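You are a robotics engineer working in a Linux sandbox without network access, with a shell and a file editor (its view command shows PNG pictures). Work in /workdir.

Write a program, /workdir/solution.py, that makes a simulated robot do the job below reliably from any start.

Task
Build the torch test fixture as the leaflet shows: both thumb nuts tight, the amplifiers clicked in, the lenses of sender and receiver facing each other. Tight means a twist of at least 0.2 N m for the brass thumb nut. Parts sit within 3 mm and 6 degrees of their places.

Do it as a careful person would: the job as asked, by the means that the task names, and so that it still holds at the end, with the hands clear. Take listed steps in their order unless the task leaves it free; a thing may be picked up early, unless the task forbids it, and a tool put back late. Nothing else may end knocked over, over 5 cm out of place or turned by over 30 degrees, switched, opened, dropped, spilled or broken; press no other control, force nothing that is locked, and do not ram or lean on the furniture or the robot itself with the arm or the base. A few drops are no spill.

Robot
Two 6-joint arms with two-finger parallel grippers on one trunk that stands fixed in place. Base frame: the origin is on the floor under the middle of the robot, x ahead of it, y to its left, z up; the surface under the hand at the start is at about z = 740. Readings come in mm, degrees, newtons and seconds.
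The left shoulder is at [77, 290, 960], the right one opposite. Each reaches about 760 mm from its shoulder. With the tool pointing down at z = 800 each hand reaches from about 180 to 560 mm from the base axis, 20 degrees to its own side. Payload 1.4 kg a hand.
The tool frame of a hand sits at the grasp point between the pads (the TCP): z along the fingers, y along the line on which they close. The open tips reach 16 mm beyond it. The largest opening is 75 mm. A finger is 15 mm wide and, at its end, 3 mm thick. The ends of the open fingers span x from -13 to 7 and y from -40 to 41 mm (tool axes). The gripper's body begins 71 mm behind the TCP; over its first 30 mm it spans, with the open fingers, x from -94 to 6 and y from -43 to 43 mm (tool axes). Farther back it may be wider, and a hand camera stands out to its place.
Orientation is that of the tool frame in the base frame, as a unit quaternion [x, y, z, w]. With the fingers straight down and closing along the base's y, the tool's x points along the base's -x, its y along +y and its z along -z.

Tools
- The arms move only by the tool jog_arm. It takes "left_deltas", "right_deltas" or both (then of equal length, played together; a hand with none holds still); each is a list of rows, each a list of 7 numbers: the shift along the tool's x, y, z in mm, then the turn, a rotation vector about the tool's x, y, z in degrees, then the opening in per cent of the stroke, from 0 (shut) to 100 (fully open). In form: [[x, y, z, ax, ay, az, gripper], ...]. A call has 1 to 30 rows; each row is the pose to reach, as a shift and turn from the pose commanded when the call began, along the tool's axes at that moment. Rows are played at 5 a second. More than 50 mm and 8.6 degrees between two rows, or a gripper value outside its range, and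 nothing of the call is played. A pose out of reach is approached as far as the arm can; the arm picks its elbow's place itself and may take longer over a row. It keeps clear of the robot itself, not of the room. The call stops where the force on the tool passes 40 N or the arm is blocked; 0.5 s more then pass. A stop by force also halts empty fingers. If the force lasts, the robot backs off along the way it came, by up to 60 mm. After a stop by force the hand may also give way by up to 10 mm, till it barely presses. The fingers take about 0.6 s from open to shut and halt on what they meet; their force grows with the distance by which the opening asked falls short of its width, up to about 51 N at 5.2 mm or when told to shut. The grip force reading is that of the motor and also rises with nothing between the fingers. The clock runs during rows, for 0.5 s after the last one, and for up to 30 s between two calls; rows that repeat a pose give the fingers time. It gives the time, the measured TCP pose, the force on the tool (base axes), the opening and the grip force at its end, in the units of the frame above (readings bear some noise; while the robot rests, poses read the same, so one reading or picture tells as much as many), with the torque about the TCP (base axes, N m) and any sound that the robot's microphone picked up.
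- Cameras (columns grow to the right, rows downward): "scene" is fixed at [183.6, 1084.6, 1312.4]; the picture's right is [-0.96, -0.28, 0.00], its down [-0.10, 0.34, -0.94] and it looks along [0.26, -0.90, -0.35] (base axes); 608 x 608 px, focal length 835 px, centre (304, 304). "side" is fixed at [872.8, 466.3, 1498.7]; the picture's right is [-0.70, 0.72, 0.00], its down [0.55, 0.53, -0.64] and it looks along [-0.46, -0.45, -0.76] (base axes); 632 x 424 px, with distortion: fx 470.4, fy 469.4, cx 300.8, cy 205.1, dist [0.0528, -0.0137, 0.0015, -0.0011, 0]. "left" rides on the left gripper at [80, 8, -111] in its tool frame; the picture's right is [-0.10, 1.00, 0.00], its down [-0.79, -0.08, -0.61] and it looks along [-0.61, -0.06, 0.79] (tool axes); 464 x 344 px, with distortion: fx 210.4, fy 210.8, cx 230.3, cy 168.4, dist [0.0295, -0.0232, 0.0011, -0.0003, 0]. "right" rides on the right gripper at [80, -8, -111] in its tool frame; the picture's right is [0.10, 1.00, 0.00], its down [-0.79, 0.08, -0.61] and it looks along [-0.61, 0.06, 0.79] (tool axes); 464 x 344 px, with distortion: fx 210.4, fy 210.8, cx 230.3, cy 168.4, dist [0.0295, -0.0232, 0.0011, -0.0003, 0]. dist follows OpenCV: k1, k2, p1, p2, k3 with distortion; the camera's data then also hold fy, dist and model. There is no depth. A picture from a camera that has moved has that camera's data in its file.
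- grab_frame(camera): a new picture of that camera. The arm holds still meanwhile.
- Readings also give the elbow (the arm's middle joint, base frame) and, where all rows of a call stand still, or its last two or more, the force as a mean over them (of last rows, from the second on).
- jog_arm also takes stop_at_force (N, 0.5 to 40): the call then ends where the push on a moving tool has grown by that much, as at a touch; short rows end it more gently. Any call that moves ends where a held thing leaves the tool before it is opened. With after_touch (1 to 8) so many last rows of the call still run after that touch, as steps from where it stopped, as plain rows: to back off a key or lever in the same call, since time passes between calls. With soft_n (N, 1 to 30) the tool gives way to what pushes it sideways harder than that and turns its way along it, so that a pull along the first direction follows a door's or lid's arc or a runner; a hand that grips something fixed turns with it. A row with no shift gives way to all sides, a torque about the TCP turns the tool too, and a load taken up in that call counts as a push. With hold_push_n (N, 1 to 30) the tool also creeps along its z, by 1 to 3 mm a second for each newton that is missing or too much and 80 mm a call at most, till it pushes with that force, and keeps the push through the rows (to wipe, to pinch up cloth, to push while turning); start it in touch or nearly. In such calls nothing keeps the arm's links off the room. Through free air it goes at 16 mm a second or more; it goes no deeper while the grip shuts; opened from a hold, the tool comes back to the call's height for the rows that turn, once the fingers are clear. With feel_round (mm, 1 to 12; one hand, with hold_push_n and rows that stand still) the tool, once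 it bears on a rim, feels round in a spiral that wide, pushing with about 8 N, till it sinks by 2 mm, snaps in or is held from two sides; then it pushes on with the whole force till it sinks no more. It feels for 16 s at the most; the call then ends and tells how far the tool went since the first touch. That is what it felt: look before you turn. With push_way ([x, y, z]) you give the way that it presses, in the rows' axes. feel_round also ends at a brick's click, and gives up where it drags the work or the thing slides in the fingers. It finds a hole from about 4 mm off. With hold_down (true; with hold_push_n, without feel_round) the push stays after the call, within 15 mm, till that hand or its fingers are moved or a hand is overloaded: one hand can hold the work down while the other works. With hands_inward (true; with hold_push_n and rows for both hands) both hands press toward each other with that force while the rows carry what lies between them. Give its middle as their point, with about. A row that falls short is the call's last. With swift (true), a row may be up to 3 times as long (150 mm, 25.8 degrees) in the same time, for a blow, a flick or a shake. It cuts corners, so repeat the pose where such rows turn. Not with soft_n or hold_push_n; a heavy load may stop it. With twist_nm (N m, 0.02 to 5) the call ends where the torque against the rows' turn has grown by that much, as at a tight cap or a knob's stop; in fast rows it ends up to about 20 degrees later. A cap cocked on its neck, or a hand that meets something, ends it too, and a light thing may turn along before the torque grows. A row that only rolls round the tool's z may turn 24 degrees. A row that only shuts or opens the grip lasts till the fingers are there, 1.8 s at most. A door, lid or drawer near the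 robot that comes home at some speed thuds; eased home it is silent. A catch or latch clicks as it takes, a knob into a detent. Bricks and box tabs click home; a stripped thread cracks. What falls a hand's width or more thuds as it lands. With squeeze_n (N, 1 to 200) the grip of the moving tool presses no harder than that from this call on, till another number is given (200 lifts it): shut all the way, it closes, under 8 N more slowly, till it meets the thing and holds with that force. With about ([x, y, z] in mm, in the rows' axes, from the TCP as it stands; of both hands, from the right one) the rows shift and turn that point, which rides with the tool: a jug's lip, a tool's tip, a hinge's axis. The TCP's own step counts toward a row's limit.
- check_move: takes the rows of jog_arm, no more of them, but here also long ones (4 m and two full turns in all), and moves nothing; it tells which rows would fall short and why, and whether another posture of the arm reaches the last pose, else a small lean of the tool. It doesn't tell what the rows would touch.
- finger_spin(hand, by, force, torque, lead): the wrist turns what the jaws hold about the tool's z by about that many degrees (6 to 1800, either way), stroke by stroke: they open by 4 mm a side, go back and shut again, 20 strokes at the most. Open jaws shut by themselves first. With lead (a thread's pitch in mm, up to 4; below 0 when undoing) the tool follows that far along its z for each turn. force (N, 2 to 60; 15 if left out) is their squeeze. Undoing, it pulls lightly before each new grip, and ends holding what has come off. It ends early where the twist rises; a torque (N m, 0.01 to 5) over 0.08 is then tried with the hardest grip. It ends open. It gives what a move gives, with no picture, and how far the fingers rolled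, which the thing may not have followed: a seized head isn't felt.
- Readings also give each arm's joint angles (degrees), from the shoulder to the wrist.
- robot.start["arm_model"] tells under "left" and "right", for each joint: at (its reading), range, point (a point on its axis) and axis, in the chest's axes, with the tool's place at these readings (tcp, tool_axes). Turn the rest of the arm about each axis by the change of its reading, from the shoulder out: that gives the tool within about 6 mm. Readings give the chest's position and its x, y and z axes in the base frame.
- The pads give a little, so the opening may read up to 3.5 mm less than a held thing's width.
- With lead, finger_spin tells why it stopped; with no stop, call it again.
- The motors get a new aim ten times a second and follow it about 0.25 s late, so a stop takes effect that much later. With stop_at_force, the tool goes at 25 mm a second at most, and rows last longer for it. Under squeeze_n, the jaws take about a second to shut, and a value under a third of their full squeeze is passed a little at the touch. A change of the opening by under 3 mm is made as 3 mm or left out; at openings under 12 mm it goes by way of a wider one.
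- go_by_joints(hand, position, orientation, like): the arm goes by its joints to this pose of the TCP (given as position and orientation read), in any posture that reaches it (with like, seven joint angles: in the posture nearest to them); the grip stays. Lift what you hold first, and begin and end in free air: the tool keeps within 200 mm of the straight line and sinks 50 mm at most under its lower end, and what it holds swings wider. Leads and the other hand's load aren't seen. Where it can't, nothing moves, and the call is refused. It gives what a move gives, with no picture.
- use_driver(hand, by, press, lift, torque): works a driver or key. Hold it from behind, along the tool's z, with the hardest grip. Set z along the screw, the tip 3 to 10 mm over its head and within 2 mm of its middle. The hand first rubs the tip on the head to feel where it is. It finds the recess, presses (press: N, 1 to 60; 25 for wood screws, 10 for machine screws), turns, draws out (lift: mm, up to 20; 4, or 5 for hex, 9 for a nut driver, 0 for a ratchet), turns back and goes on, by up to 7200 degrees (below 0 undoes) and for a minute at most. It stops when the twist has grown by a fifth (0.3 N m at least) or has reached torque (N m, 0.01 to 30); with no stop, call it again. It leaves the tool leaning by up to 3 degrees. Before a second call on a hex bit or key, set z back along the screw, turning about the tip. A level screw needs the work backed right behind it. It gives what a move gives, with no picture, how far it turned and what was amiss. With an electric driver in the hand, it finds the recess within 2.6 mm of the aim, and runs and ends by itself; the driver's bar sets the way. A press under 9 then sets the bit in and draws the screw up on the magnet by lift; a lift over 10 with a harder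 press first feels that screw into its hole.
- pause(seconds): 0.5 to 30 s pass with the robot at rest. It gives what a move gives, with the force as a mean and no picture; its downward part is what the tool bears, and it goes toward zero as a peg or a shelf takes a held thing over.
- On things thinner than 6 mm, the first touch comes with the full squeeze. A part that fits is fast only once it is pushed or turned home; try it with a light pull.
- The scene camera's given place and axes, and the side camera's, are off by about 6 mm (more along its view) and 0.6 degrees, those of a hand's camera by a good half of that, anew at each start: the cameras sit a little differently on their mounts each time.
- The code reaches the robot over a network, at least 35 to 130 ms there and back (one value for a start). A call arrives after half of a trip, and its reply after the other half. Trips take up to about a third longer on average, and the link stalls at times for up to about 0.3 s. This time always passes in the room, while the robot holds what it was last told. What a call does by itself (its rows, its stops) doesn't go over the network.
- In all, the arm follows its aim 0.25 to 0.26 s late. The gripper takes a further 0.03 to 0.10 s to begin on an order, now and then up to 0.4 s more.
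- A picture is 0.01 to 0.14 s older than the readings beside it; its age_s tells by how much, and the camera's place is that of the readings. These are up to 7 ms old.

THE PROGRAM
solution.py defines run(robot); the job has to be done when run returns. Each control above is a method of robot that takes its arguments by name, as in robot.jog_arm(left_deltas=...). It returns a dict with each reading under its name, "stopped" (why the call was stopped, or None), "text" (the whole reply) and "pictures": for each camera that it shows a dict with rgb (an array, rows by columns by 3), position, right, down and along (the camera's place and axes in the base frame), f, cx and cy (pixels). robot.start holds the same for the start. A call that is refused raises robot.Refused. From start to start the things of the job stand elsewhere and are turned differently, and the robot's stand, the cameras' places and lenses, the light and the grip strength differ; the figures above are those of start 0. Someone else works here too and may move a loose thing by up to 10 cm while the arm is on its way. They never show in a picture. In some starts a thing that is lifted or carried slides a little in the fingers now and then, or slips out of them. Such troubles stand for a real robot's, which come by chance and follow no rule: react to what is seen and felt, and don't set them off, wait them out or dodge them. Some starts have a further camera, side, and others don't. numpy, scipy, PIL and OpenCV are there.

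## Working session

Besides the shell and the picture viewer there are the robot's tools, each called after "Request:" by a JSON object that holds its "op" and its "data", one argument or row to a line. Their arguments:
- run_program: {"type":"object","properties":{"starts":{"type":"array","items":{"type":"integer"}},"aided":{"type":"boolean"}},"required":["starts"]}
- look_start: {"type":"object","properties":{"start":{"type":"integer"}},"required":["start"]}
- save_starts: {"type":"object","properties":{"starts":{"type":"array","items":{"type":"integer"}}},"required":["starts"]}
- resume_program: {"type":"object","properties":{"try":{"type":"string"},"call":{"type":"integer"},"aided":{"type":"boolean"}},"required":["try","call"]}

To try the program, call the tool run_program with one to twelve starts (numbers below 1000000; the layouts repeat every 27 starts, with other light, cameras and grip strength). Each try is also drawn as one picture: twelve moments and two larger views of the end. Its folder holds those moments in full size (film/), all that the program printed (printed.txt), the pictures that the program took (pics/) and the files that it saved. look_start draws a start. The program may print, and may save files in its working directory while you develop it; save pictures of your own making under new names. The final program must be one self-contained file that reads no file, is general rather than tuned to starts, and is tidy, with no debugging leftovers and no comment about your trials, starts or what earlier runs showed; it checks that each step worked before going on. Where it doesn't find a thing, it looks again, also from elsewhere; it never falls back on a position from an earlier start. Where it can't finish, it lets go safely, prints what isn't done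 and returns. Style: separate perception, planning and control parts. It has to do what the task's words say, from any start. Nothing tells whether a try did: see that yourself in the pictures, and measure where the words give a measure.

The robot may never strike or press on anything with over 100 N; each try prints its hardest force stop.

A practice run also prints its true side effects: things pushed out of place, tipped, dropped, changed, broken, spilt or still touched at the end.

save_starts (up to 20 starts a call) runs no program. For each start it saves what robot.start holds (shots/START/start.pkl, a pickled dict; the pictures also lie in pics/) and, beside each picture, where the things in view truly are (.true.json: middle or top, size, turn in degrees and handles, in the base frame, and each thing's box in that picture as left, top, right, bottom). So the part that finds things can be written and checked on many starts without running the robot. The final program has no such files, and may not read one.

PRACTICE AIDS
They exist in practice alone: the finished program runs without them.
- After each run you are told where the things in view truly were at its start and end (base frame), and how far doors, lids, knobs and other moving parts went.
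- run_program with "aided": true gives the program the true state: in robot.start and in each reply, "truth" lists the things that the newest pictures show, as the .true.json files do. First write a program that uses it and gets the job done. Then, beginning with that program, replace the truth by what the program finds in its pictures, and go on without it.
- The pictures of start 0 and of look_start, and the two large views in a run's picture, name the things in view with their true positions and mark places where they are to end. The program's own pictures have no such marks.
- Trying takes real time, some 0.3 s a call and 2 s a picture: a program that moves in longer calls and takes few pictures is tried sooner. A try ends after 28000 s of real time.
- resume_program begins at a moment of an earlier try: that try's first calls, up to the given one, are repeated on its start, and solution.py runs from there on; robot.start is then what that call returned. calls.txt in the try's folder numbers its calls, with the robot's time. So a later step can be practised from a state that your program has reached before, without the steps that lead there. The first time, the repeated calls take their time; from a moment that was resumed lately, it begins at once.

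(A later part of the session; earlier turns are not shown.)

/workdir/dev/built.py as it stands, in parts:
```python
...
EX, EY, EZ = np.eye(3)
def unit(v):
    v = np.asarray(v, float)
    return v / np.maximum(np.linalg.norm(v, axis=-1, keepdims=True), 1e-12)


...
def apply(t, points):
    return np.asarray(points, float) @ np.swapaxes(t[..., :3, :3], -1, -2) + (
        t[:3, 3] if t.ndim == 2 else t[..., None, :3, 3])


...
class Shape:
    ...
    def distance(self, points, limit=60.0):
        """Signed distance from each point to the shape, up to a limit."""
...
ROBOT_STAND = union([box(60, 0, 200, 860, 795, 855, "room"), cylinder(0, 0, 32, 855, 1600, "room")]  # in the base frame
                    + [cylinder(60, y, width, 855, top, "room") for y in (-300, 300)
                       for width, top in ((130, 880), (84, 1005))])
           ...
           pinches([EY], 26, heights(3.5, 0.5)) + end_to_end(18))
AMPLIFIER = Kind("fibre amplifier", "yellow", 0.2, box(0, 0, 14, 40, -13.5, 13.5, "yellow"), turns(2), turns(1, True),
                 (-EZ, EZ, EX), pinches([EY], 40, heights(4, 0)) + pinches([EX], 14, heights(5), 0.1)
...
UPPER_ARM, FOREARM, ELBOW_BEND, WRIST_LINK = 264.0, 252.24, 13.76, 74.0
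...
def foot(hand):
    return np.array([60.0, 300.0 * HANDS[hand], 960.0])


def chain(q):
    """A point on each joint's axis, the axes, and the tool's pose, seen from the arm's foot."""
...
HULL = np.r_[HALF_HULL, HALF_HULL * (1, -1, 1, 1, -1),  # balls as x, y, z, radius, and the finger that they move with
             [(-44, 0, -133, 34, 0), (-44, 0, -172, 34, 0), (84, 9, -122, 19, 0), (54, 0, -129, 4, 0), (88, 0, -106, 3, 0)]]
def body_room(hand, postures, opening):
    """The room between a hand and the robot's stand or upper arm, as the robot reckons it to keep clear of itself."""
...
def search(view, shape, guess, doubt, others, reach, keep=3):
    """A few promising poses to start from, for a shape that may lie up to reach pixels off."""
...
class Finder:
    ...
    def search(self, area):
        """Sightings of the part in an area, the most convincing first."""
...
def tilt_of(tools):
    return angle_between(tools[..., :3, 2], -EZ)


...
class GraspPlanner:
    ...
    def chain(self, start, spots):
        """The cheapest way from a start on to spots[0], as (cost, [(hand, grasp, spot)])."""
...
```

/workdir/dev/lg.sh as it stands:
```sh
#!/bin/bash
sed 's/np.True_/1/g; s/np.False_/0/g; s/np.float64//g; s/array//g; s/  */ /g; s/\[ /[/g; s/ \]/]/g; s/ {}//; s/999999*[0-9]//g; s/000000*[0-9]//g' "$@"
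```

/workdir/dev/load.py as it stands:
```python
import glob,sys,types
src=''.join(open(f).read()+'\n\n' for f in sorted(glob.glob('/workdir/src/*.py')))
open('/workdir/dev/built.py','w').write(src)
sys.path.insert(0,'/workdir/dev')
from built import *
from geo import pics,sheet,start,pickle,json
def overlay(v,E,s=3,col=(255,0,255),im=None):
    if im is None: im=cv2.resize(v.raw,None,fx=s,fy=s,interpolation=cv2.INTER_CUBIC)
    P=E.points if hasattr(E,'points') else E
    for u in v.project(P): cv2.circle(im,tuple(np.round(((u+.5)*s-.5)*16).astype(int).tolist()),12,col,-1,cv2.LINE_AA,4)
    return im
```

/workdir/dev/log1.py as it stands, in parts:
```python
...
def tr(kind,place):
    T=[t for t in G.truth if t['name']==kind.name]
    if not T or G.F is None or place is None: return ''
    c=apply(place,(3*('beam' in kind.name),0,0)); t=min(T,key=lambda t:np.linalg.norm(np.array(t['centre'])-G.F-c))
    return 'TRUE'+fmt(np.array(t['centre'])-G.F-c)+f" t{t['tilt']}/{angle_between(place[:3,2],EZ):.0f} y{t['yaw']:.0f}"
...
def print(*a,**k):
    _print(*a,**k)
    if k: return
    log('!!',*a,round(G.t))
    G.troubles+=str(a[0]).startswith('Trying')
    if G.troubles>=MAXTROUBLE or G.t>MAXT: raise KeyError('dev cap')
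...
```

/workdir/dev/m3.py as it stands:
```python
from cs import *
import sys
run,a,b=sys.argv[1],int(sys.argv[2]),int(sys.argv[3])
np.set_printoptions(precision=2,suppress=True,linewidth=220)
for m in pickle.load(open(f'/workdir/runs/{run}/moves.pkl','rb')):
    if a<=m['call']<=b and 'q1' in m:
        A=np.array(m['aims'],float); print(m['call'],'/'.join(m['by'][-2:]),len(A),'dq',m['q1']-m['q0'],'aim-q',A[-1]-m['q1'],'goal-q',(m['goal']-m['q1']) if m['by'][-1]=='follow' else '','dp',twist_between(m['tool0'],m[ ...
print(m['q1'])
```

```bash
cd /workdir/dev && export OMP_NUM_THREADS=1 && cat > w3.py <<'E'
from cs import *
M=pickle.load(open('/workdir/runs/031_start195/moves.pkl','rb'))
for m in M[-4:]:
    A=np.array(m['aims'],float); print(m['call'],m['by'],m['hand'],'q0',m['q0'],'aim0',m['aim0'],'q1',m['q1'])
    for op in (28,75): print(op,body_room(m['hand'],np.r_[[m['q0']],A],op).round(0)[:14])
A=np.array(M[-1]['aims'],float); print(A[:8])
for a in A[:6]:
    points,_,tools=chain(a[None]); balls=(HULL[:, :3] + np.outer(HULL[:, 4], EY)*14); cen=np.concatenate([apply(tools, balls), points[:, 3:4]], 1)
    along, offsets = unit(points[:, 2:3] - points[:, 1:2]), cen - points[:, 1:2]
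    offsets = offsets - along * np.clip(np.sum(offsets * along, -1, keepdims=True), 0, UPPER_ARM)
    g1=(ROBOT_STAND.distance(cen+foot('left'),80.)-np.r_[HULL[:,3],45])[0]; g2=(np.linalg.norm(offsets,axis=-1)-44-np.r_[HULL[:,3],45])[0]
    print(g1.argmin(),g1.min().round(1),g2.argmin(),g2.min().round(1),(cen[0,18]+foot('left')))
E
python3 w3.py; tail -5 ../runs/031_start195/calls.txt | cut -c1-600; cat b8.py | head -40
```

```text
194 ['work_on', 'pick', 'ci', 'close_in', 'relax'] left q0 [-35.   15.7 142.   27.8   2.8 -17.5] aim0 [-35.2  17.4 143.6  24.1   2.9 -17.5] q1 [-35.   15.6 141.9  28.1   2.8 -17.4]
28 [16. 18.]
75 [ 9. 11.]
195 ['build', 'recover', 'back_off', 'withdraw', 'follow'] left q0 [-35.   15.6 141.9  28.1   2.8 -17.4] aim0 [-35.   15.5 141.7  27.8   2.8 -17.5] q1 [-34.9   9.7 141.9  33.    2.8 -17.5]
28 [16. 16. 10. 10. 15. 17. 17.]
75 [ 9.  9.  4.  3.  9. 10. 10.]
196 ['work_on', 'pick', 'hover_over', 'travel', 'follow'] left q0 [-34.9   9.7 141.9  33.    2.8 -17.5] aim0 [-34.9   9.7 141.7  32.3   2.8 -17.5] q1 [-25.    2.2 146.4  35.2   5.5 -53.4]
28 [14. 10.  9.  8.  7.  6.  6.  5.  4.  5.  5. 11.]
75 [ 7.  5.  9.  7.  3. -0. -3. -6. -8. -7. -6.  0.]
201 ['hover_over', 'travel', 'park', 'travel', 'follow'] left q0 [-25.1   2.2 146.4  35.2   5.4 -53.4] aim0 [-24.8   2.  146.4  35.2   5.2 -52.3] q1 [-25.   -2.2 143.6  45.9   5.4 -53.4]
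28 [10.  9.  9. 11. 28. 32. 32. 32. 32. 32. 32. 32. 32. 32.]
75 [-2. -3.  8.  5. 19. 32. 32. 32. 32. 32. 32. 32. 32. 32.]
[[-25.1  -0.9 143.9  42.2   5.4 -53.4]
 [-25.1  -8.1 138.1  63.7   5.4 -53.4]
 [-25.1  -8.6 137.8  56.    5.4 -53.4]
 [-23.   -9.5 136.3  55.2   4.1 -48.3]
 [-18.2 -12.8 131.6  60.6   3.1 -37.9]
 [-13.9 -15.7 127.4  63.6   2.5 -32.2]
 [ -9.7 -18.6 123.2  66.6   1.9 -26.5]
 [ -5.4 -21.5 119.1  69.6   1.3 -20.9]]
0 8.6 18 78.1 [124.3 158.2 963.5]
8 9.3 4 44.9 [ 109.5  165.1 1023.8]
0 11.3 4 69.6 [ 121.7  159.4 1011.8]
0 28.0 18 73.6 [ 127.8  170.6 1013.1]
21 35.0 18 57.3 [ 132.   198.6 1036.5]
21 35.0 18 53.3 [ 137.4  216.4 1054.8]
198 419.8 s grab_frame
199 419.9 s grab_frame
200 421.1 s pause
201 421.3 s grab_frame
202 430.2 s jog_arm
from b2 import *
r=np.array([body_room('left' if h>0 else 'right',q[None],o)[0] for q,h,o in zip(Q,H,O)])
print(np.percentile(r[K==1],[0,1,5,50,95,98,99,100]), np.percentile(r[K==0],[0,5,50]))
for f in sorted(glob.glob('/workdir/runs/028*/moves.pkl')):
    for m in pickle.load(open(f,'rb')):
        if 'q1' in m:
            r=body_room(m['hand'],np.array(m['aims'],float),40).min()
            if r<8: print(f[-13:-10],m['call'],m['by'][-4:],round(r,1),np.abs(m['q1']-m['aims'][-1]).max().round(1))
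```

```bash
cd /workdir/dev && export OMP_NUM_THREADS=1 && ./lg.sh ../runs/031_start190/log.txt | grep -A22 '^== gaug' | cut -c1-170 | head -16;  python3 m3.py 031_start190 1280 1343 | cut -c1-200
```

```text
== gaug [16.0 68.0] t 2253 call 1211 | wall 2830 cpu 168 rob 2286 pic 178/267
 sight#94 gaug Rss b 1.17 sh 0.38 lead 99 moved [-0.1 -1.1 0.0] 0 TRUE[0.2 -0.2 -0.0] t0/0 y-13
 pick right [-90.2 -271 794] cost 2.42 tilt 35 w 22.4 
 at grasp [-0.9 -1.1 1.0] [-0.1 -0.8 -0.4] n 5
 held#95 1 [-1.5 -0.1 -0.5 0.2 -0.4 -0.2] TRUE[-0.3 -0.6 -1.5] t1/1 y-13
 holding 21.3 None
 held#96 1 [-0.0 0.2 0.1 -0.1 0.2 0.1] TRUE[-0.5 -0.9 -1.5] t1/1 y30
 carried True to [16.7 69.4 841] tilt 35 over 5.54
 peck 0 trim [-7.0 -4.5 -0.1] 3 down 858.63 end [-25.3 -15.7 8.2 -1.1 2.7 -0.8] sag [-2.0 -0.1 0.0] c 1243
 peck 0 trim [-3.8 -2.1 -0.1] 3 down 858.63 end [-7.0 -3.9 -16.4 -0.4 0.9 -0.1] sag [-1.3 -0.1 -0.0] c 1251
 held#97 1 [-2.0 0.1 0.9 -0.1 -3.9 0.1] TRUE[0.3 -1.4 -1.5] t6/6 y30
 sight#98 hold Rss b 1.76 sh 0.7 lead 50 moved [-0.1 -1.0 0.5] 0 TRUE[-0.6 -1.4 -0.5] t0/0 y-125
 peck 0 trim [-2.9 -2.4 -0.1] 3 down 858.63 end [-4.7 -3.4 -2.8 -1.8 2.9 -0.1] sag [-0.1 -0.1 -0.0] c 1266
 peck 0 trim [-4.4 -1.5 0.2] 3 down 858.63 end [-6.5 -2.7 -14.5 -1.9 3.1 0.2] sag [0.0 -0.1 -0.0] c 1273
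 held#99 1 [-0.1 0.0 0.3 -0.0 0.1 0.0] TRUE[-0.2 -1.3 -1.0] t3/3 y30
 sight#100 hold Rss b 1.94 sh 0.76 lead 57 moved [0.6 0.1 0.6] 0 TRUE[-0.2 -1.5 -0.6] t0/0 y-124
1280 reach/follow 5 dq [ 0.16  0.2  -3.02  3.43  0.28 -0.07] aim-q [ 0.07 -1.21  1.12 -2.6  -0.01 -0.  ] goal-q [ 0.07 -0.32  1.82 -1.5   0.08  0.01] dp [-5.8 -2.1 10. ]
1281 reach/follow 4 dq [ 0.07  0.14  0.22 -1.29  0.12  0.1 ] aim-q [ 0.   -1.36  0.9  -1.29 -0.13 -0.1 ] goal-q [ 0.01 -0.47  1.6  -0.19 -0.04 -0.09] dp [ 3.9  2.5 -0.5]
1282 reach/follow 4 dq [-0.02 -0.47  1.17 -0.59 -0.01 -0.11] aim-q [ 0.02 -0.89 -0.27 -0.7  -0.12  0.01] goal-q [ 0.03 -0.01  0.42  0.4  -0.03  0.02] dp [-0.3 -0.5 -1.4]
1283 peck/trim 11 dq [-0.01  0.58 -2.78  2.08 -0.16  0.  ] aim-q [ 0.   -1.46  2.5  -2.98 -0.04 -0.02] goal-q  dp [-1.7 -0.5  7.1]
1284 peck/trim 11 dq [-0.07  0.84 -1.57 -0.62 -0.02 -0.11] aim-q [ 0.07 -1.73  4.08 -3.2  -0.04  0.09] goal-q  dp [5.6 2.2 2. ]
1285 peck/trim 11 dq [-0.12 -0.42  4.08 -3.2  -0.33  0.02] aim-q [ 0.12 -0.46  0.   -0.93  0.12  0.1 ] goal-q  dp [  2.8   1.2 -14.4]
1286 fit/relax 1 dq [-0.05  0.31 -0.49  1.15  0.01 -0.01] aim-q [ 0.05 -0.46  0.24 -1.15 -0.01  0.01] goal-q  dp [-2.7 -2.1 -2.1]
1287 fit/follow 4 dq [ 0.01 -0.38  1.06 -1.22  0.03  0.02] aim-q [-0.01 -0.93 -0.57 -1.32 -0.08 -0.04] goal-q [-0.01 -0.04  0.13  0.5  -0.03 -0.02] dp [ 2.   1.1 -0.5]
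1288 reach/follow 5 dq [ 0.    0.23 -2.56  3.72  0.28 -0.22] aim-q [-0.05 -2.12  2.   -3.   -0.04  0.02] goal-q [-0.05 -1.23  2.69 -1.24 -0.    0.04] dp [-6.9 -4.8  6.5]
1289 peck/trim 11 dq [ 0.03  0.15  2.08 -2.34  0.13 -0.01] aim-q [-0.04 -1.03 -0.08 -1.12 -0.07 -0.01] goal-q  dp [ 3.7  1.9 -9.8]
1290 peck/trim 11 dq [ 0.02 -0.54  3.24 -0.55  0.06 -0.1 ] aim-q [-0.02 -0.34 -3.32 -0.27 -0.05  0.08] goal-q  dp [ -5.3  -2.9 -12.6]
1291 peck/trim 11 dq [-0.01  0.18 -0.34 -0.53 -0.09  0.09] aim-q [ 0.   -1.06 -0.36 -0.83  0.09 -0.02] goal-q  dp [2.5 1.6 1.1]
1292 fit/relax 1 dq [ 0.07 -0.3   0.42  0.08  0.03  0.02] aim-q [-0.07  0.15 -0.67 -0.08 -0.03 -0.02] goal-q  dp [-1.5 -0.1  0.3]
1293 fit/follow 6 dq [-0.05  0.27 -2.32  2.05 -0.04  0.06] aim-q [ 0.04 -2.6   1.62 -2.3   0.   -0.08] goal-q [ 0.04 -1.72  2.32 -1.58  0.03 -0.06] dp [-1.7 -1.3  7.7]
1294 withdraw/follow 5 dq [-0.03  0.17 -1.5   2.1   0.02 -0.  ] aim-q [ 0.02 -2.91  0.41 -2.54 -0.05  0.02] goal-q [ 0.02 -2.03  1.1  -1.78 -0.01  0.03] dp [-3.8 -2.4  3.7]
1300 reach/follow 5 dq [ 0.12 -0.13  0.7  -2.52  0.18  0.17] aim-q [ 0.08 -1.69  1.11 -1.17 -0.04 -0.04] goal-q [ 0.08 -0.8   1.8  -0.42 -0.01 -0.02] dp [6.9 4.6 1.3]
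1301 peck/trim 11 dq [-0.04 -0.23  1.32  0.16 -0.25  0.02] aim-q [ 0.03 -0.66 -0.22 -1.74  0.   -0.08] goal-q  dp [-3.5 -1.4 -5.7]
1302 peck/trim 11 dq [-0.07  0.45 -1.91 -0.34 -0.22 -0.02] aim-q [ 0.07 -1.34  1.69 -2.01  0.15 -0.05] goal-q  dp [5.2 2.7 7.4]
1303 peck/trim 11 dq [ 0.07 -0.46  3.78 -2.88  0.2  -0.06] aim-q [-0.07 -0.43 -2.09  0.39 -0.2   0.04] goal-q  dp [  1.7   0.9 -12.9]
1304 fit/relax 1 dq [ 0.05 -0.76  1.7  -1.45  0.02 -0.04] aim-q [-0.05  0.61 -1.95  1.45 -0.02  0.04] goal-q  dp [1.1 1.  0. ]
1305 fit/follow 4 dq [ 0.02 -0.29  0.41  0.06 -0.02  0.02] aim-q [-0.02 -0.95 -1.12 -1.11 -0.02 -0.03] goal-q [-0.02 -0.05 -0.41  0.06  0.02 -0.02] dp [-1.2 -0.4  0.3]
1306 reach/follow 6 dq [-0.11  2.18 -8.03  7.35  0.18 -0.02] aim-q [-0.02 -2.77  3.84 -3.3  -0.04 -0.11] goal-q [-0.02 -1.89  4.52 -2.24 -0.01 -0.09] dp [-7.5 -5.7 13.1]
1308 reach/follow 4 dq [-0.04 -0.21  1.08 -1.03 -0.01 -0.12] aim-q [-0.01 -2.5   2.62 -2.22 -0.03  0.08] goal-q [-0.01 -1.62  3.31 -1.16 -0.01  0.1 ] dp [ 1.7  0.3 -2.5]
1310 peck/trim 11 dq [-0.04  0.97  5.22 -3.45 -0.15 -0.07] aim-q [ 0.04 -1.85 -2.6   0.64  0.11  0.12] goal-q  dp [ -0.2  -0.3 -34.3]
1311 peck/trim 11 dq [-0.03  0.02  0.58 -0.64  0.04  0.21] aim-q [ 0.03 -0.9  -1.27  0.16 -0.05 -0.08] goal-q  dp [ 0.9  0.1 -2.6]
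1312 fit/relax 1 dq [-0.02 -0.07  0.72 -0.08 -0.   -0.04] aim-q [ 0.02 -0.08 -0.97  0.08  0.    0.04] goal-q  dp [-1.4 -1.1 -3.3]
1313 fit/follow 9 dq [ 0.06 -1.72 -4.21  4.59 -0.03  0.03] aim-q [-0.08 -1.15  0.31 -1.48 -0.01 -0.03] goal-q [-0.08 -0.27  0.99 -1.36  0.02 -0.02] dp [-5.7 -2.  34.1]
1314 withdraw/follow 5 dq [ 0.1  -2.66  2.06 -0.63  0.08  0.08] aim-q [-0.11 -0.77 -1.75 -0.12 -0.1  -0.06] goal-q [-0.11  0.11 -1.06  0.07 -0.07 -0.04] dp [-2.4 -0.3 15. ]
1319 reach/follow 6 dq [ 0.11  2.44 -1.97 -1.64  0.21  0.21] aim-q [ 0.2  -1.45  0.19  0.28 -0.12 -0.02] goal-q [ 0.2  -0.57  0.88  0.45 -0.09 -0.  ] dp [ 9.4  5.7 -9.7]
1320 reach/follow 4 dq [-0.07 -0.49  0.47  1.09 -0.22 -0.02] aim-q [ 0.27 -0.97 -0.28 -0.85  0.1   0.  ] goal-q [ 0.27 -0.09  0.41 -0.68  0.13  0.02] dp [-4.8 -2.7  0.2]
1321 peck/trim 11 dq [-0.1   0.25 -2.17  0.79 -0.63 -0.09] aim-q [ 0.1  -1.14  1.89 -1.72  0.06  0.14] goal-q  dp [1.5 1.6 8.9]
1322 peck/trim 11 dq [ 0.02  0.36 -0.2   0.11 -0.18  0.13] aim-q [-0.03 -1.25  2.09 -2.58 -0.    0.05] goal-q  dp [-0.4  0.8 -2.6]
1323 peck/trim 11 dq [-0.04 -0.7   2.91 -2.    0.1  -0.02] aim-q [ 0.03 -0.19 -0.81 -1.36 -0.05  0.06] goal-q  dp [ 1.3 -0.1 -6.8]
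1324 rise/follow 10 dq [ 0.04  0.39 -0.03 -2.13  0.48 -0.01] aim-q [-0.04  0.02 -0.66  0.65 -0.53  0.01] goal-q [-0.04  0.91  0.03  2.13 -0.48  0.01] dp [ 7.8  2.9 -0.1]
1325 peck/work_down 13 dq [-0.04 -0.05  0.51 -1.2  -0.21 -0.29] aim-q [ 0.04  1.93 -0.58  1.27  0.21  0.27] goal-q  dp [ 3.   1.5 -0.4]
1326 fit/relax 1 dq [ 0.01 -0.15  0.09  0.3   0.09  0.  ] aim-q [-0.01 -0.   -0.34 -0.3  -0.09 -0.  ] goal-q  dp [-1.2 -0.9  0.3]
1327 fit/follow 5 dq [-0.01  1.94 -5.79  1.33  0.02  0.03] aim-q [ 0.01 -2.19  5.08 -3.17 -0.06 -0.04] goal-q [ 0.02 -1.29  5.79 -1.54 -0.02 -0.03] dp [ 7.1  3.6 12.9]
1330 fit/follow 6 dq [ 0.   -2.53  8.24 -4.56 -0.01 -0.01] aim-q [ 0.   -0.39 -2.2   0.26 -0.06 -0.  ] goal-q [ 0.01  0.51 -1.5   1.89 -0.02  0.01] dp [ -1.2  -0.6 -15.7]
1332 reach/follow 6 dq [-0.16  0.08 -1.2   4.72  0.09 -0.28] aim-q [-0.06 -1.24 -1.69 -1.02  0.01  0.12] goal-q [-0.06 -0.35 -1.    0.53  0.04  0.13] dp [-12.4  -8.9  -1.6]
1333 reach/follow 5 dq [ 0.04  0.27 -5.58  1.71  0.06  0.01] aim-q [-0.1  -1.51  3.89 -2.73 -0.05  0.11] goal-q [-0.1  -0.62  4.59 -1.18 -0.02  0.12] dp [ 5.4  3.2 27.1]
1336 reach/follow 6 dq [-0.06 -2.05  8.45 -4.41 -0.03 -0.02] aim-q [-0.05 -0.48 -3.25  0.43 -0.    0.11] goal-q [-0.04  0.4  -2.56  1.98  0.03  0.12] dp [ -1.9  -1.7 -21.7]
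1338 reach/follow 5 dq [ 0.01  0.5  -2.56  1.48  0.    0.18] aim-q [-0.06 -0.98 -0.69 -1.04 -0.   -0.08] goal-q [-0.06 -0.1  -0.    0.5   0.03 -0.07] dp [0.3 0.5 7.7]
1339 peck/trim 11 dq [ 0.02  1.61 -2.31  2.06  0.1  -0.28] aim-q [-0.02 -2.49  1.61 -3.21  0.03  0.14] goal-q  dp [-2.2 -1.6 -5.8]
1340 peck/trim 11 dq [ 0.08 -0.48  2.63 -3.77  0.11  0.28] aim-q [-0.09 -0.4  -1.01 -0.58 -0.06 -0.13] goal-q  dp [ 7.1  4.6 -4.4]
1341 peck/trim 11 dq [-0.01 -0.92  1.93 -1.14 -0.02 -0.29] aim-q [ 0.01  0.04 -2.62  1.12  0.16  0.09] goal-q  dp [-0.1 -0.4 -0.3]
1342 fit/relax 1 dq [ 0.01 -0.74  1.77 -1.55  0.1   0.02] aim-q [-0.01  0.59 -2.02  1.55 -0.1  -0.02] goal-q  dp [ 1.5  0.6 -0.4]
1343 fit/follow 4 dq [ 0.09  0.14 -1.23  1.48 -0.01 -0.01] aim-q [-0.1  -1.54  0.52 -2.25  0.01  0.  ] goal-q [-0.09 -0.65  1.23 -1.31  0.    0.01] dp [-2.7 -0.3  3.4]
[-15.2  -35.22  99.53  81.21   0.4    0.69]
```

```bash
cd /workdir/dev && export OMP_NUM_THREADS=1 && ./lg.sh ../runs/031_start191/log.txt | grep 'hold' | grep -v holding | cut -c1-150 | head -14;  ./lg.sh ../runs/031_start213/log.txt | grep 'rece' | cut -c1-150 | head -30; ./lg.sh ../runs/031_start193/log.txt | grep -B4 -A4 '^!! Try' | cut -c1-150
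```

```text
 hold ([159 258 761] 1.35 66.91 TRUE[-0.8 -0.6 -0.0] t90/90 y-90)
== hold [16.0 68.0] t 1504 call 754 | wall 1832 cpu 254 rob 1250 pic 124/193
 sight#66 hold lss b 1.37 sh 0.52 lead 93 moved [0.9 -0.5 -0.0] 0 TRUE[-1.7 -0.1 -0.0] t90/90 y-90
 sight#69 hold Lss b 0.74 sh 0.36 lead 65 moved [-4.1 1.5 0.1] 3 TRUE[-0.3 0.9 -0.1] t90/90 y-51
 sight#70 hold L b 0.33 sh 0.23 lead 42 moved [-2.1 1.8 0.0] 4 TRUE[-2.3 0.6 -0.0] t90/90 y-51
 sight#71 hold LL b 1.13 sh 0.49 lead 37 moved [4.8 10.5 0.0] 179 TRUE[-9.3 -8.1 -0.0] t90/90 y-51
== hold [16.0 68.0] t 1569 call 791 | wall 1888 cpu 263 rob 1290 pic 131/205
 sight#72 hold Lss b 1.26 sh 0.52 lead 76 moved [0.3 0.1 0.0] 0 TRUE[-9.5 -8.2 -0.0] t90/90 y-51
 sight#75 hold Lss b 1.21 sh 0.52 lead 44 moved [-4.7 2.4 0.9] 0 TRUE[-0.4 -1.0 11.1] t180/0 y16
 sight#76 hold R b 0.99 sh 0.45 lead 32 moved [-4.4 1.7 0.9] 0 TRUE[-0.7 -0.3 11.1] t180/0 y16
!! Trying again: the barrel holder does not sit in its place 1656
== hold [16.0 68.0] t 1659 call 838 | wall 1972 cpu 268 rob 1362 pic 137/216
 sight#77 hold Rss b 1.2 sh 0.51 lead 65 moved [-0.0 -0.2 -0.6] 0 TRUE[-0.7 -0.1 11.7] t180/0 y16
 sight#80 hold Rss b 1.63 sh 0.66 lead 57 moved [-5.0 -0.6 12.0] 180 TRUE[-0.1 0.0 -0.0] t180/180 y17
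 rece ([-21.5 -211 761] 1.17 9 TRUE[0.6 -3.3 3.2] t0/88 y-170)
== rece [33.3 -100] t 1969 call 1028 | wall 2355 cpu 252 rob 1710 pic 197/282
 sight#105 rece R b 1.42 sh 0.48 lead 4 moved [0.1 -0.1 0.2] 120 TRUE[-0.1 -0.2 -0.0] t0/0 y-170
 sight#106 rece RR b 1.25 sh 0.46 lead 6 moved [-0.0 -0.2 0.1] 3 TRUE[0.5 -3.2 3.1] t0/90 y-170
 sight#107 rece RRR b 1.16 sh 0.43 lead 6 moved [-0.1 -0.2 0.2] 3 TRUE[0.6 -3.2 3.0] t0/90 y-170
 sight#108 rece Rss b 1.28 sh 0.42 lead 4 moved [0.0 -0.0 0.1] 1 TRUE[0.5 -3.1 3.0] t0/91 y-171
== rece [33.3 -100] t 2024 call 1056 | wall 2420 cpu 259 rob 1763 pic 201/289
 sight#111 rece Lss b 1.32 sh 0.38 lead 1 moved [0.1 -0.2 0.1] 2 TRUE[0.4 -3.0 2.9] t0/91 y-174
!! Trying again: the fingers did not close on the beam receiver as they should 2050
== rece [33.3 -100] t 2060 call 1072 | wall 2459 cpu 264 rob 1794 pic 204/293
 sight#114 rece L b 1.52 sh 0.62 lead 13 moved [0.1 2.5 -0.1] 120 TRUE[-0.1 0.5 -0.0] t0/0 y-173
 sight#115 rece Rss b 1.34 sh 0.47 lead 10 moved [-0.3 -0.1 -0.0] 0 TRUE[0.2 0.6 -0.0] t0/0 y-173
 sight#118 rece Rss b 1.37 sh 0.5 lead 19 moved [0.1 0.3 1.7] 0 TRUE[-0.2 0.3 -0.7] t0/0 y89
 SEATED rece [0.1 0.2 0.0] 0 TRUE[-0.3 0.3 1.0] t0/0 y89
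 sight#134 rece RssRss b 1.37 sh 0.5 lead 29 moved [0.1 0.5 1.1] 0 TRUE[-0.3 -0.0 -0.1] t0/0 y89
 SEATED rece [0.1 0.4 0.0] 0 TRUE[-0.3 0.3 1.0] t0/0 y89
== hold [16.0 68.0] t 1487 call 781 | wall 1850 cpu 201 rob 1315 pic 129/204
 sight#68 hold Lss b 1.08 sh 0.48 lead 50 moved [-0.1 0.0 -0.0] 0 TRUE[21.7 62.5 -23.0] t90/0 y179
 pick left [-1.7 289 784] cost 1.58 tilt 0 w 42 
 at grasp [1.5 -0.6 0.4] [0.3 -1.1 0.0] n 4
!! Trying again: the fingers did not close on the barrel holder as they should 1506
 recover 1505.8
== hold [16.0 68.0] t 1510 call 793 | wall 1863 cpu 203 rob 1325 pic 131/207
 sight#69 hold L b 0.18 sh 0.09 lead 3 moved [15.9 28.5 -8.0] 180 TRUE[5.7 34.0 -15.0] t90/180 y179
 sight#70 hold LL b -0.16 sh 0.06 lead 11 moved [-0.4 0.4 -0.3] 179 TRUE[22.1 62.1 -22.7] t90/179 y179
--
 sight#72 hold Lss b -0.17 sh 0.06 lead 9 moved [0.0 1.2 -0.0] 178 TRUE[21.6 61.3 -23.0] t90/178 y179
 sight#73 hold L b -0.31 sh 0.01 lead 6 moved [0.4 0.1 0.1] 179 TRUE[21.3 62.4 -23.1] t90/179 y179
 sight#74 hold LL b 0.18 sh 0.08 lead 7 moved [2.7 38.3 -8.0] 180 TRUE[18.9 24.2 -15.0] t90/180 y179
 sight#75 hold LLL b -0.2 sh 0.05 lead 15 moved [0.8 0.5 -1.0] 179 TRUE[20.9 62.0 -22.0] t90/179 y179
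!! Trying again: the barrel holder is not where it was 1559
 recover 1559.2
== hold [16.0 68.0] t 1562 call 821 | wall 1898 cpu 208 rob 1349 pic 135/216
 find.. hold
 sight#76 hold L b 1.46 sh 0.6 lead 57 moved [0.1 -0.3 -0.0] 0 TRUE[0.1 -0.3 0.0] t90/90 y179
```

```bash
cd /workdir/dev && export OMP_NUM_THREADS=1 && cat > p1.py <<'E'
from cs import *
import sys
rows=[]
for f in sorted(glob.glob('/workdir/runs/0[23]*/moves.pkl')):
    if f.split('/')[3][:3]<'024': continue
    M=[m for m in pickle.load(open(f,'rb')) if 'q1' in m]
    L=[l for l in open(f.replace('moves.pkl','log.txt')) if l.startswith('  peck')]
    for l in L:
        call=int(l.split()[-1]); ms=[m for m in M if m['call']<call and 'peck' in m['by']]
        if not ms: continue
        m=ms[-1]; tr=[float(x) for x in re.search(r'trim \[(.*?)\]',l).group(1).split()]
        rows.append((f.split('/')[3],m['held'],m['q0'][2],tilt_of(m['tool0']),np.hypot(*tr[:2]),int(l.split()[1]),call))
import collections
E=np.array([r[2] for r in rows]); T=np.array([r[4] for r in rows]); S=np.array([r[5] for r in rows]); TL=np.array([r[3] for r in rows])
for a,b in ((0,28),(28,35),(35,42),(42,50),(50,58),(58,70),(70,90),(90,170)):
    k=(E>=a)&(E<b)
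    if k.any(): print(a,b,k.sum(),'trim med/90',np.percentile(T[k],[50,90]).round(1),'succ',S[k].mean().round(2))
for a,b in ((0,10),(10,20),(20,30),(30,40),(40,50),(50,70)):
    k=(TL>=a)&(TL<b)&(E>50)
    if k.any(): print('tilt',a,b,k.sum(),'trim med/90',np.percentile(T[k],[50,90]).round(1),'succ',S[k].mean().round(2))
for r in rows:
    if r[1]=='fibre amplifier': print(r[0][4:],round(r[2]),round(r[3]),round(r[4],1),r[5],end=' | ')
E
python3 p1.py
```

```text
0 28 14 trim med/90 [3.6 8.3] succ 0.14
28 35 8 trim med/90 [1.7 2.2] succ 0.5
35 42 11 trim med/90 [1.7 3. ] succ 0.73
42 50 28 trim med/90 [0.9 2.4] succ 0.64
50 58 69 trim med/90 [0.6 1.4] succ 0.68
58 70 89 trim med/90 [0.5 1.5] succ 0.74
70 90 59 trim med/90 [0.5 1.7] succ 0.73
90 170 31 trim med/90 [0.5 1.6] succ 0.77
tilt 0 10 66 trim med/90 [0.5 1.4] succ 0.86
tilt 10 20 52 trim med/90 [0.6 1.5] succ 0.58
tilt 20 30 56 trim med/90 [0.6 1.7] succ 0.7
tilt 30 40 34 trim med/90 [0.5 1.6] succ 0.71
tilt 40 50 22 trim med/90 [0.5 1.3] succ 0.68
tilt 50 70 18 trim med/90 [0.5 1.4] succ 0.83
start170 61 11 2.3 0 | start170 61 11 0.6 1 | start170 65 1 0.2 1 | start175 55 22 0.1 1 | start175 62 19 2.0 0 | start175 62 20 0.4 0 | start175 62 20 0.1 1 | start179 55 19 0.6 0 | start179 54 19 0.1 0 | start179 54 20 3.0 0 | start179 54 19 0.4 0 | start179 54 19 0.6 1 | start179 66 20 0.3 0 | start179 66 20 0.4 0 | start179 66 21 0.4 1 | start181 62 16 0.9 0 | start181 62 16 1.5 0 | start181 62 16 0.5 1 | start181 56 22 0.5 1 | start184 62 2 0.2 1 | start184 82 1 0.4 1 | start185 57 21 1.1 1 | start185 52 19 0.4 0 | start185 51 18 0.1 0 | start185 51 19 0.4 0 | start185 49 18 0.1 0 | start185 48 18 0.8 1 | start189 53 19 0.4 0 | start189 52 19 0.4 1 | start189 60 20 1.0 1 | start190 60 16 0.5 1 | start190 57 24 0.2 0 |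 start190 54 23 1.7 0 | start190 53 24 3.5 0 | start190 52 22 1.3 0 | start190 51 22 1.3 0 | start190 49 22 4.1 0 | start190 47 22 0.4 0 | start190 45 20 1.3 0 | start190 54 23 0.7 0 | start190 53 24 1.1 1 | start190 72 33 0.2 1 | start191 70 1 0.1 1 | start192 62 12 1.4 1 | start192 59 4 0.5 1 | start193 81 5 0.1 1 | start193 104 1 1.7 0 | start193 104 2 0.3 1 | start194 81 2 0.4 0 | start194 80 2 0.4 0 | start194 73 2 1.1 1 | start194 95 2 0.4 1 | start213 90 2 0.4 1 | start213 109 2 0.5 1 | 
```

```bash
cd /workdir/dev && for r in 028_start179 028_start185 031_start190 031_start194; do echo $r; ./lg.sh ../runs/$r/log.txt | awk '/^== /{p=($2=="ampl")} p' | grep -B3 -A1 '^ peck' | grep -v '^--\|holding\|press\|sink' | cut -c1-130; done
```

```text
028_start179
 held#71 1 [0.4 0.1 -0.5 -0.1 -0.5 -0.1] TRUE[-0.8 -0.0 0.6] t1/1 y90
 carried True to [-41.8 15.0 776] tilt 20 over 11.93
 peck 0 trim [-0.1 0.6 0.1] 2 down 767.8 end [1.4 0.5 2.0 -0.2 -0.3 -0.4] sag [0.0 0.0 0.0] c 805
 peck 0 trim [0.1 -0.1 -0.0] 1 down 767.09 end [0.7 0.2 1.9 -0.2 -0.2 -0.5] sag [0.0 0.0 0.0] c 811
 held#72 1 [0.6 -0.1 -1.3 0.1 -0.8 -0.0] TRUE[0.4 -0.2 -0.3] t1/0 y91
 peck 0 trim [-2.6 -1.5 0.1] 3 down 767.09 end [-5.5 -3.4 -10.4 -1.2 2.6 0.1] sag [0.1 0.0 0.0] c 823
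 peck 0 trim [-0.2 -0.3 0.1] 3 down 769.52 end [-0.6 -1.2 1.6 -0.6 0.4 -0.4] sag [-0.0 0.0 0.0] c 831
 held#73 1 [0.5 -0.1 -0.4 -0.0 -0.1 0.1] TRUE[0.3 -0.2 -1.1] t1/1 y90
 peck 1 trim [-0.4 0.4 -0.0] 3 down 768.94 end [1.0 1.0 5.4 -0.3 0.5 -0.6] sag [0.1 0.0 0.0] c 845
 held#86 1 [0.0 -0.1 0.0 0.0 0.2 -0.0] TRUE[-1.3 -0.4 1.1] t1/1 y89
 carried True to [-41.8 85.0 776] tilt 21 over 11.44
 peck 0 trim [-0.0 0.3 0.0] 3 down 769.79 end [0.5 -0.7 1.8 -0.0 -0.4 -0.2] sag [-0.0 -0.1 0.0] c 953
 peck 0 trim [0.4 0.2 -0.0] 2 down 767.23 end [-0.0 -0.9 1.9 -0.1 -0.6 -0.5] sag [-0.0 -0.1 -0.1] c 962
 held#87 1 [0.7 0.1 -1.1 -0.1 -0.1 -0.1] TRUE[-0.9 0.0 0.1] t0/1 y90
 peck 1 trim [0.1 -0.4 0.1] 2 down 767.07 end [1.9 0.5 6.1 -0.6 -0.2 -0.2] sag [0.0 -0.0 0.0] c 975
028_start185
 held#42 1 [0.1 0.1 -0.1 -0.2 -0.1 0.0] TRUE[-1.7 -0.2 0.2] t2/1 y90
 carried True to [-41.8 15.0 776] tilt 21 over 9.31
 peck 1 trim [-0.5 -1.0 0.0] 3 down 769.64 end [-0.9 -0.4 2.5 -0.7 0.1 -0.5] sag [0.2 0.0 -0.0] c 661
 held#50 1 [0.1 -0.0 -0.2 0.0 -0.0 0.1] TRUE[-1.2 -0.8 0.0] t1/1 y89
 carried True to [-41.8 85.0 776] tilt 20 over 10.46
 peck 0 trim [-0.4 -0.1 0.0] 1 down 769.08 end [1.5 -0.6 1.3 0.1 -0.7 -0.4] sag [0.0 0.0 0.0] c 730
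 peck 0 trim [-0.0 0.1 0.2] 2 down 767.43 end [0.7 0.0 1.2 0.1 -0.8 0.0] sag [-0.2 0.0 -0.0] c 737
 held#51 1 [0.4 -0.0 -0.5 -0.0 -0.1 0.1] TRUE[0.0 -0.9 -0.5] t2/1 y90
 peck 0 trim [-0.4 0.1 0.0] 1 down 768.18 end [-0.3 0.7 0.5 -0.1 0.1 -0.2] sag [-0.2 0.0 -0.0] c 748
 peck 0 trim [-0.1 0.1 0.1] 2 down 767.9 end [0.2 0.2 0.8 -0.1 -1.4 -0.2] sag [-0.1 0.0 -0.0] c 757
 held#52 1 [0.0 0.0 -0.1 0.0 -0.0 -0.0] TRUE[-0.7 -0.9 -0.5] t2/1 y90
 peck 1 trim [0.6 0.5 -0.0] 3 down 767.72 end [-0.5 0.5 4.9 -0.5 -1.2 -0.3] sag [0.1 0.0 -0.0] c 771
031_start190
 held#62 1 [0.6 -0.0 -1.0 -0.1 0.3 -0.2] TRUE[0.5 -0.1 -0.2] t2/1 y90
 carried True to [-41.8 15.0 776] tilt 17 over 15.67
 peck 1 trim [-0.5 -0.1 -0.1] 1 down 770.54 end [0.4 -0.3 4.9 0.6 -0.6 -0.6] sag [0.0 0.0 0.0] c 853
 held#74 1 [0.5 -0.1 -0.7 0.1 -0.2 -0.3] TRUE[-0.1 -0.9 0.1] t0/1 y90
 carried True to [-41.8 85.0 776] tilt 24 over 10.42
 peck 0 trim [0.0 -0.2 0.0] 3 down 769.02 end [1.2 0.6 0.8 0.8 -0.1 -0.4] sag [-0.2 0.0 0.0] c 956
 peck 0 trim [1.4 1.0 -0.1] 3 down 768.46 end [1.4 0.4 0.7 1.4 -0.6 -0.7] sag [-0.3 0.0 0.0] c 966
 held#75 1 [0.7 -0.0 -1.2 -0.0 -0.7 -0.3] TRUE[1.1 -1.0 -1.1] t2/1 y91
 peck 0 trim [3.1 1.7 -0.0] 3 down 768.46 end [0.9 0.1 -6.4 0.5 0.4 -0.0] sag [0.0 0.0 0.0] c 979
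 peck 0 trim [1.2 -0.4 0.0] 3 down 768.61 end [1.9 -0.3 0.3 1.1 -1.1 -0.1] sag [-0.2 0.0 0.0] c 988
 held#76 1 [-0.1 0.0 -0.0 -0.1 -0.4 -0.1] TRUE[0.7 -0.7 -1.1] t3/2 y90
 peck 0 trim [0.8 1.0 0.3] 3 down 769.09 end [-1.8 -2.2 -0.2 0.3 -0.0 -0.3] sag [-0.6 0.0 -0.0] c 1001
 peck 0 trim [-3.1 -2.7 -0.0] 3 down 769.09 end [-5.1 -4.1 -9.8 0.8 0.5 -0.0] sag [-0.4 0.0 -0.0] c 1009
 held#77 1 [-0.3 -0.0 0.2 -0.0 -0.1 0.0] TRUE[1.0 -0.7 -1.6] t1/1 y90
 peck 0 trim [-0.4 -0.1 0.0] 3 down 769.61 end [0.9 0.3 -0.8 1.3 -1.1 -0.4] sag [-0.4 0.0 -0.0] c 1022
 peck 0 trim [0.9 0.9 -0.1] 3 down 769.22 end [0.5 0.3 -0.2 2.8 -2.2 -0.6] sag [-0.6 0.0 -0.2] c 1032
 held#78 1 [-1.2 -0.1 2.5 -0.1 2.0 0.2] TRUE[-1.6 -0.3 0.9] t3/3 y91
 peck 0 trim [-0.6 -0.4 0.1] 3 down 767.85 end [-5.0 -4.0 1.7 -0.1 -0.6 -0.3] sag [-0.9 0.0 -0.1] c 1048
 peck 1 trim [0.9 0.6 0.1] 3 down 769.53 end [0.1 1.1 2.5 2.0 -0.9 -0.3] sag [-0.5 -0.0 -0.1] c 1056
 held#83 1 [0.8 -0.0 -0.7 -0.2 0.1 -0.0] TRUE[0.2 -0.1 -0.9] t2/1 y90
 carried True to [-41.8 85.0 776] tilt 33 over 10.44
 peck 1 trim [-0.2 -0.0 0.0] 3 down 767.53 end [0.1 -0.4 4.6 0.8 0.2 -0.3] sag [-0.1 0.0 0.0] c 1106
031_start194
 held#52 1 [-0.1 0.3 0.1 -0.1 0.3 -0.1] TRUE[-2.0 0.4 1.3] t3/1 y90
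 carried True to [-41.8 15.0 776] tilt 3 over 11.19
 peck 0 trim [-0.2 0.3 0.0] 1 down 767.59 end [2.3 0.5 2.1 -0.6 -0.3 -0.4] sag [0.0 0.0 0.0] c 653
 peck 0 trim [0.4 0.0 -0.1] 2 down 766.79 end [2.2 0.8 1.8 -0.8 -0.3 -0.5] sag [0.0 0.0 0.1] c 660
 held#53 1 [0.6 0.1 -0.0 -0.1 -3.6 -0.1] TRUE[-1.0 -0.0 1.5] t1/3 y91
 peck 1 trim [-1.1 0.0 0.2] 3 down 768.41 end [-0.0 -0.2 2.4 -1.4 -0.5 -0.0] sag [0.1 0.0 -0.1] c 673
 held#65 1 [-0.5 -0.7 0.9 0.3 -0.4 -0.5] TRUE[0.1 1.1 0.7] t1/1 y-90
 carried True to [-41.8 85.0 776] tilt 1 over 8.75
 peck 1 trim [-0.4 0.1 0.2] 1 down 767.05 end [0.5 0.9 5.5 -0.0 -0.4 -0.3] sag [0.0 0.0 -0.0] c 771
```

```bash
cd /workdir/dev && export OMP_NUM_THREADS=1 && ./lg.sh ../runs/031_start193/log.txt | grep -B12 'sight#68' | cut -c1-150;  python3 lk.py 193:68 191:69,70,71 213:106
```

```text
 sight#64 nest Lss b 1.43 sh 0.55 lead 99 moved [1.4 -0.7 -2.0] 2 TRUE[-0.9 0.1 -0.1] t0/0 y-76
 pick left [-113 150 762] cost 2.03 tilt 0 w 50 
 at grasp [0.8 0.2 -0.9] [-0.1 -1.3 0.4] n 3
 held#65 1 [-0.1 0.1 0.2 -0.2 -0.7 -0.0] TRUE[-1.2 0.5 0.1] t0/1 y-76
 holding 48.8 None
 held#66 1 [0.7 -0.2 -1.9 -0.1 4.7 -0.0] TRUE[-0.0 -0.3 -0.7] t1/4 y-154
 carried True to [16.3 11.8 792] tilt 1 over 11.75
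 peck 1 trim [-1.1 1.4 0.1] 3 down 790.53 end [0.6 -0.5 6.2 -1.7 -1.8 -0.3] sag [-0.1 -0.0 0.0] c 774
 sink 1 [0.8 0.3 12.4 -1.7 -2.0 -0.3] of 11.5 n 1
 sight#67 nest Lss b 1.4 sh 0.53 lead 70 moved [-0.0 0.3 1.3] 0 TRUE[-0.3 -0.1 -1.8] t0/0 y-153
 SEATED nest [-0.0 0.2 0.0] 0 TRUE[0.0 0.0 -0.5] t0/0 y-153
== hold [16.0 68.0] t 1487 call 781 | wall 1850 cpu 201 rob 1315 pic 129/204
 sight#68 hold Lss b 1.08 sh 0.48 lead 50 moved [-0.1 0.0 -0.0] 0 TRUE[21.7 62.5 -23.0] t90/0 y179
031_start193 68 [('left', -0.47), ('scene', -0.29)] [-0.6]
031_start191 69 [('left', -0.04), ('scene', 0.13), ('side', -0.03)] [0.]
031_start191 70 [('left', -0.0)] [-0.]
031_start191 71 [('left', 0.05), ('left', -0.01)] [0.]
031_start213 106 [('right', 0.52), ('right', 0.42)] [0.6]
```

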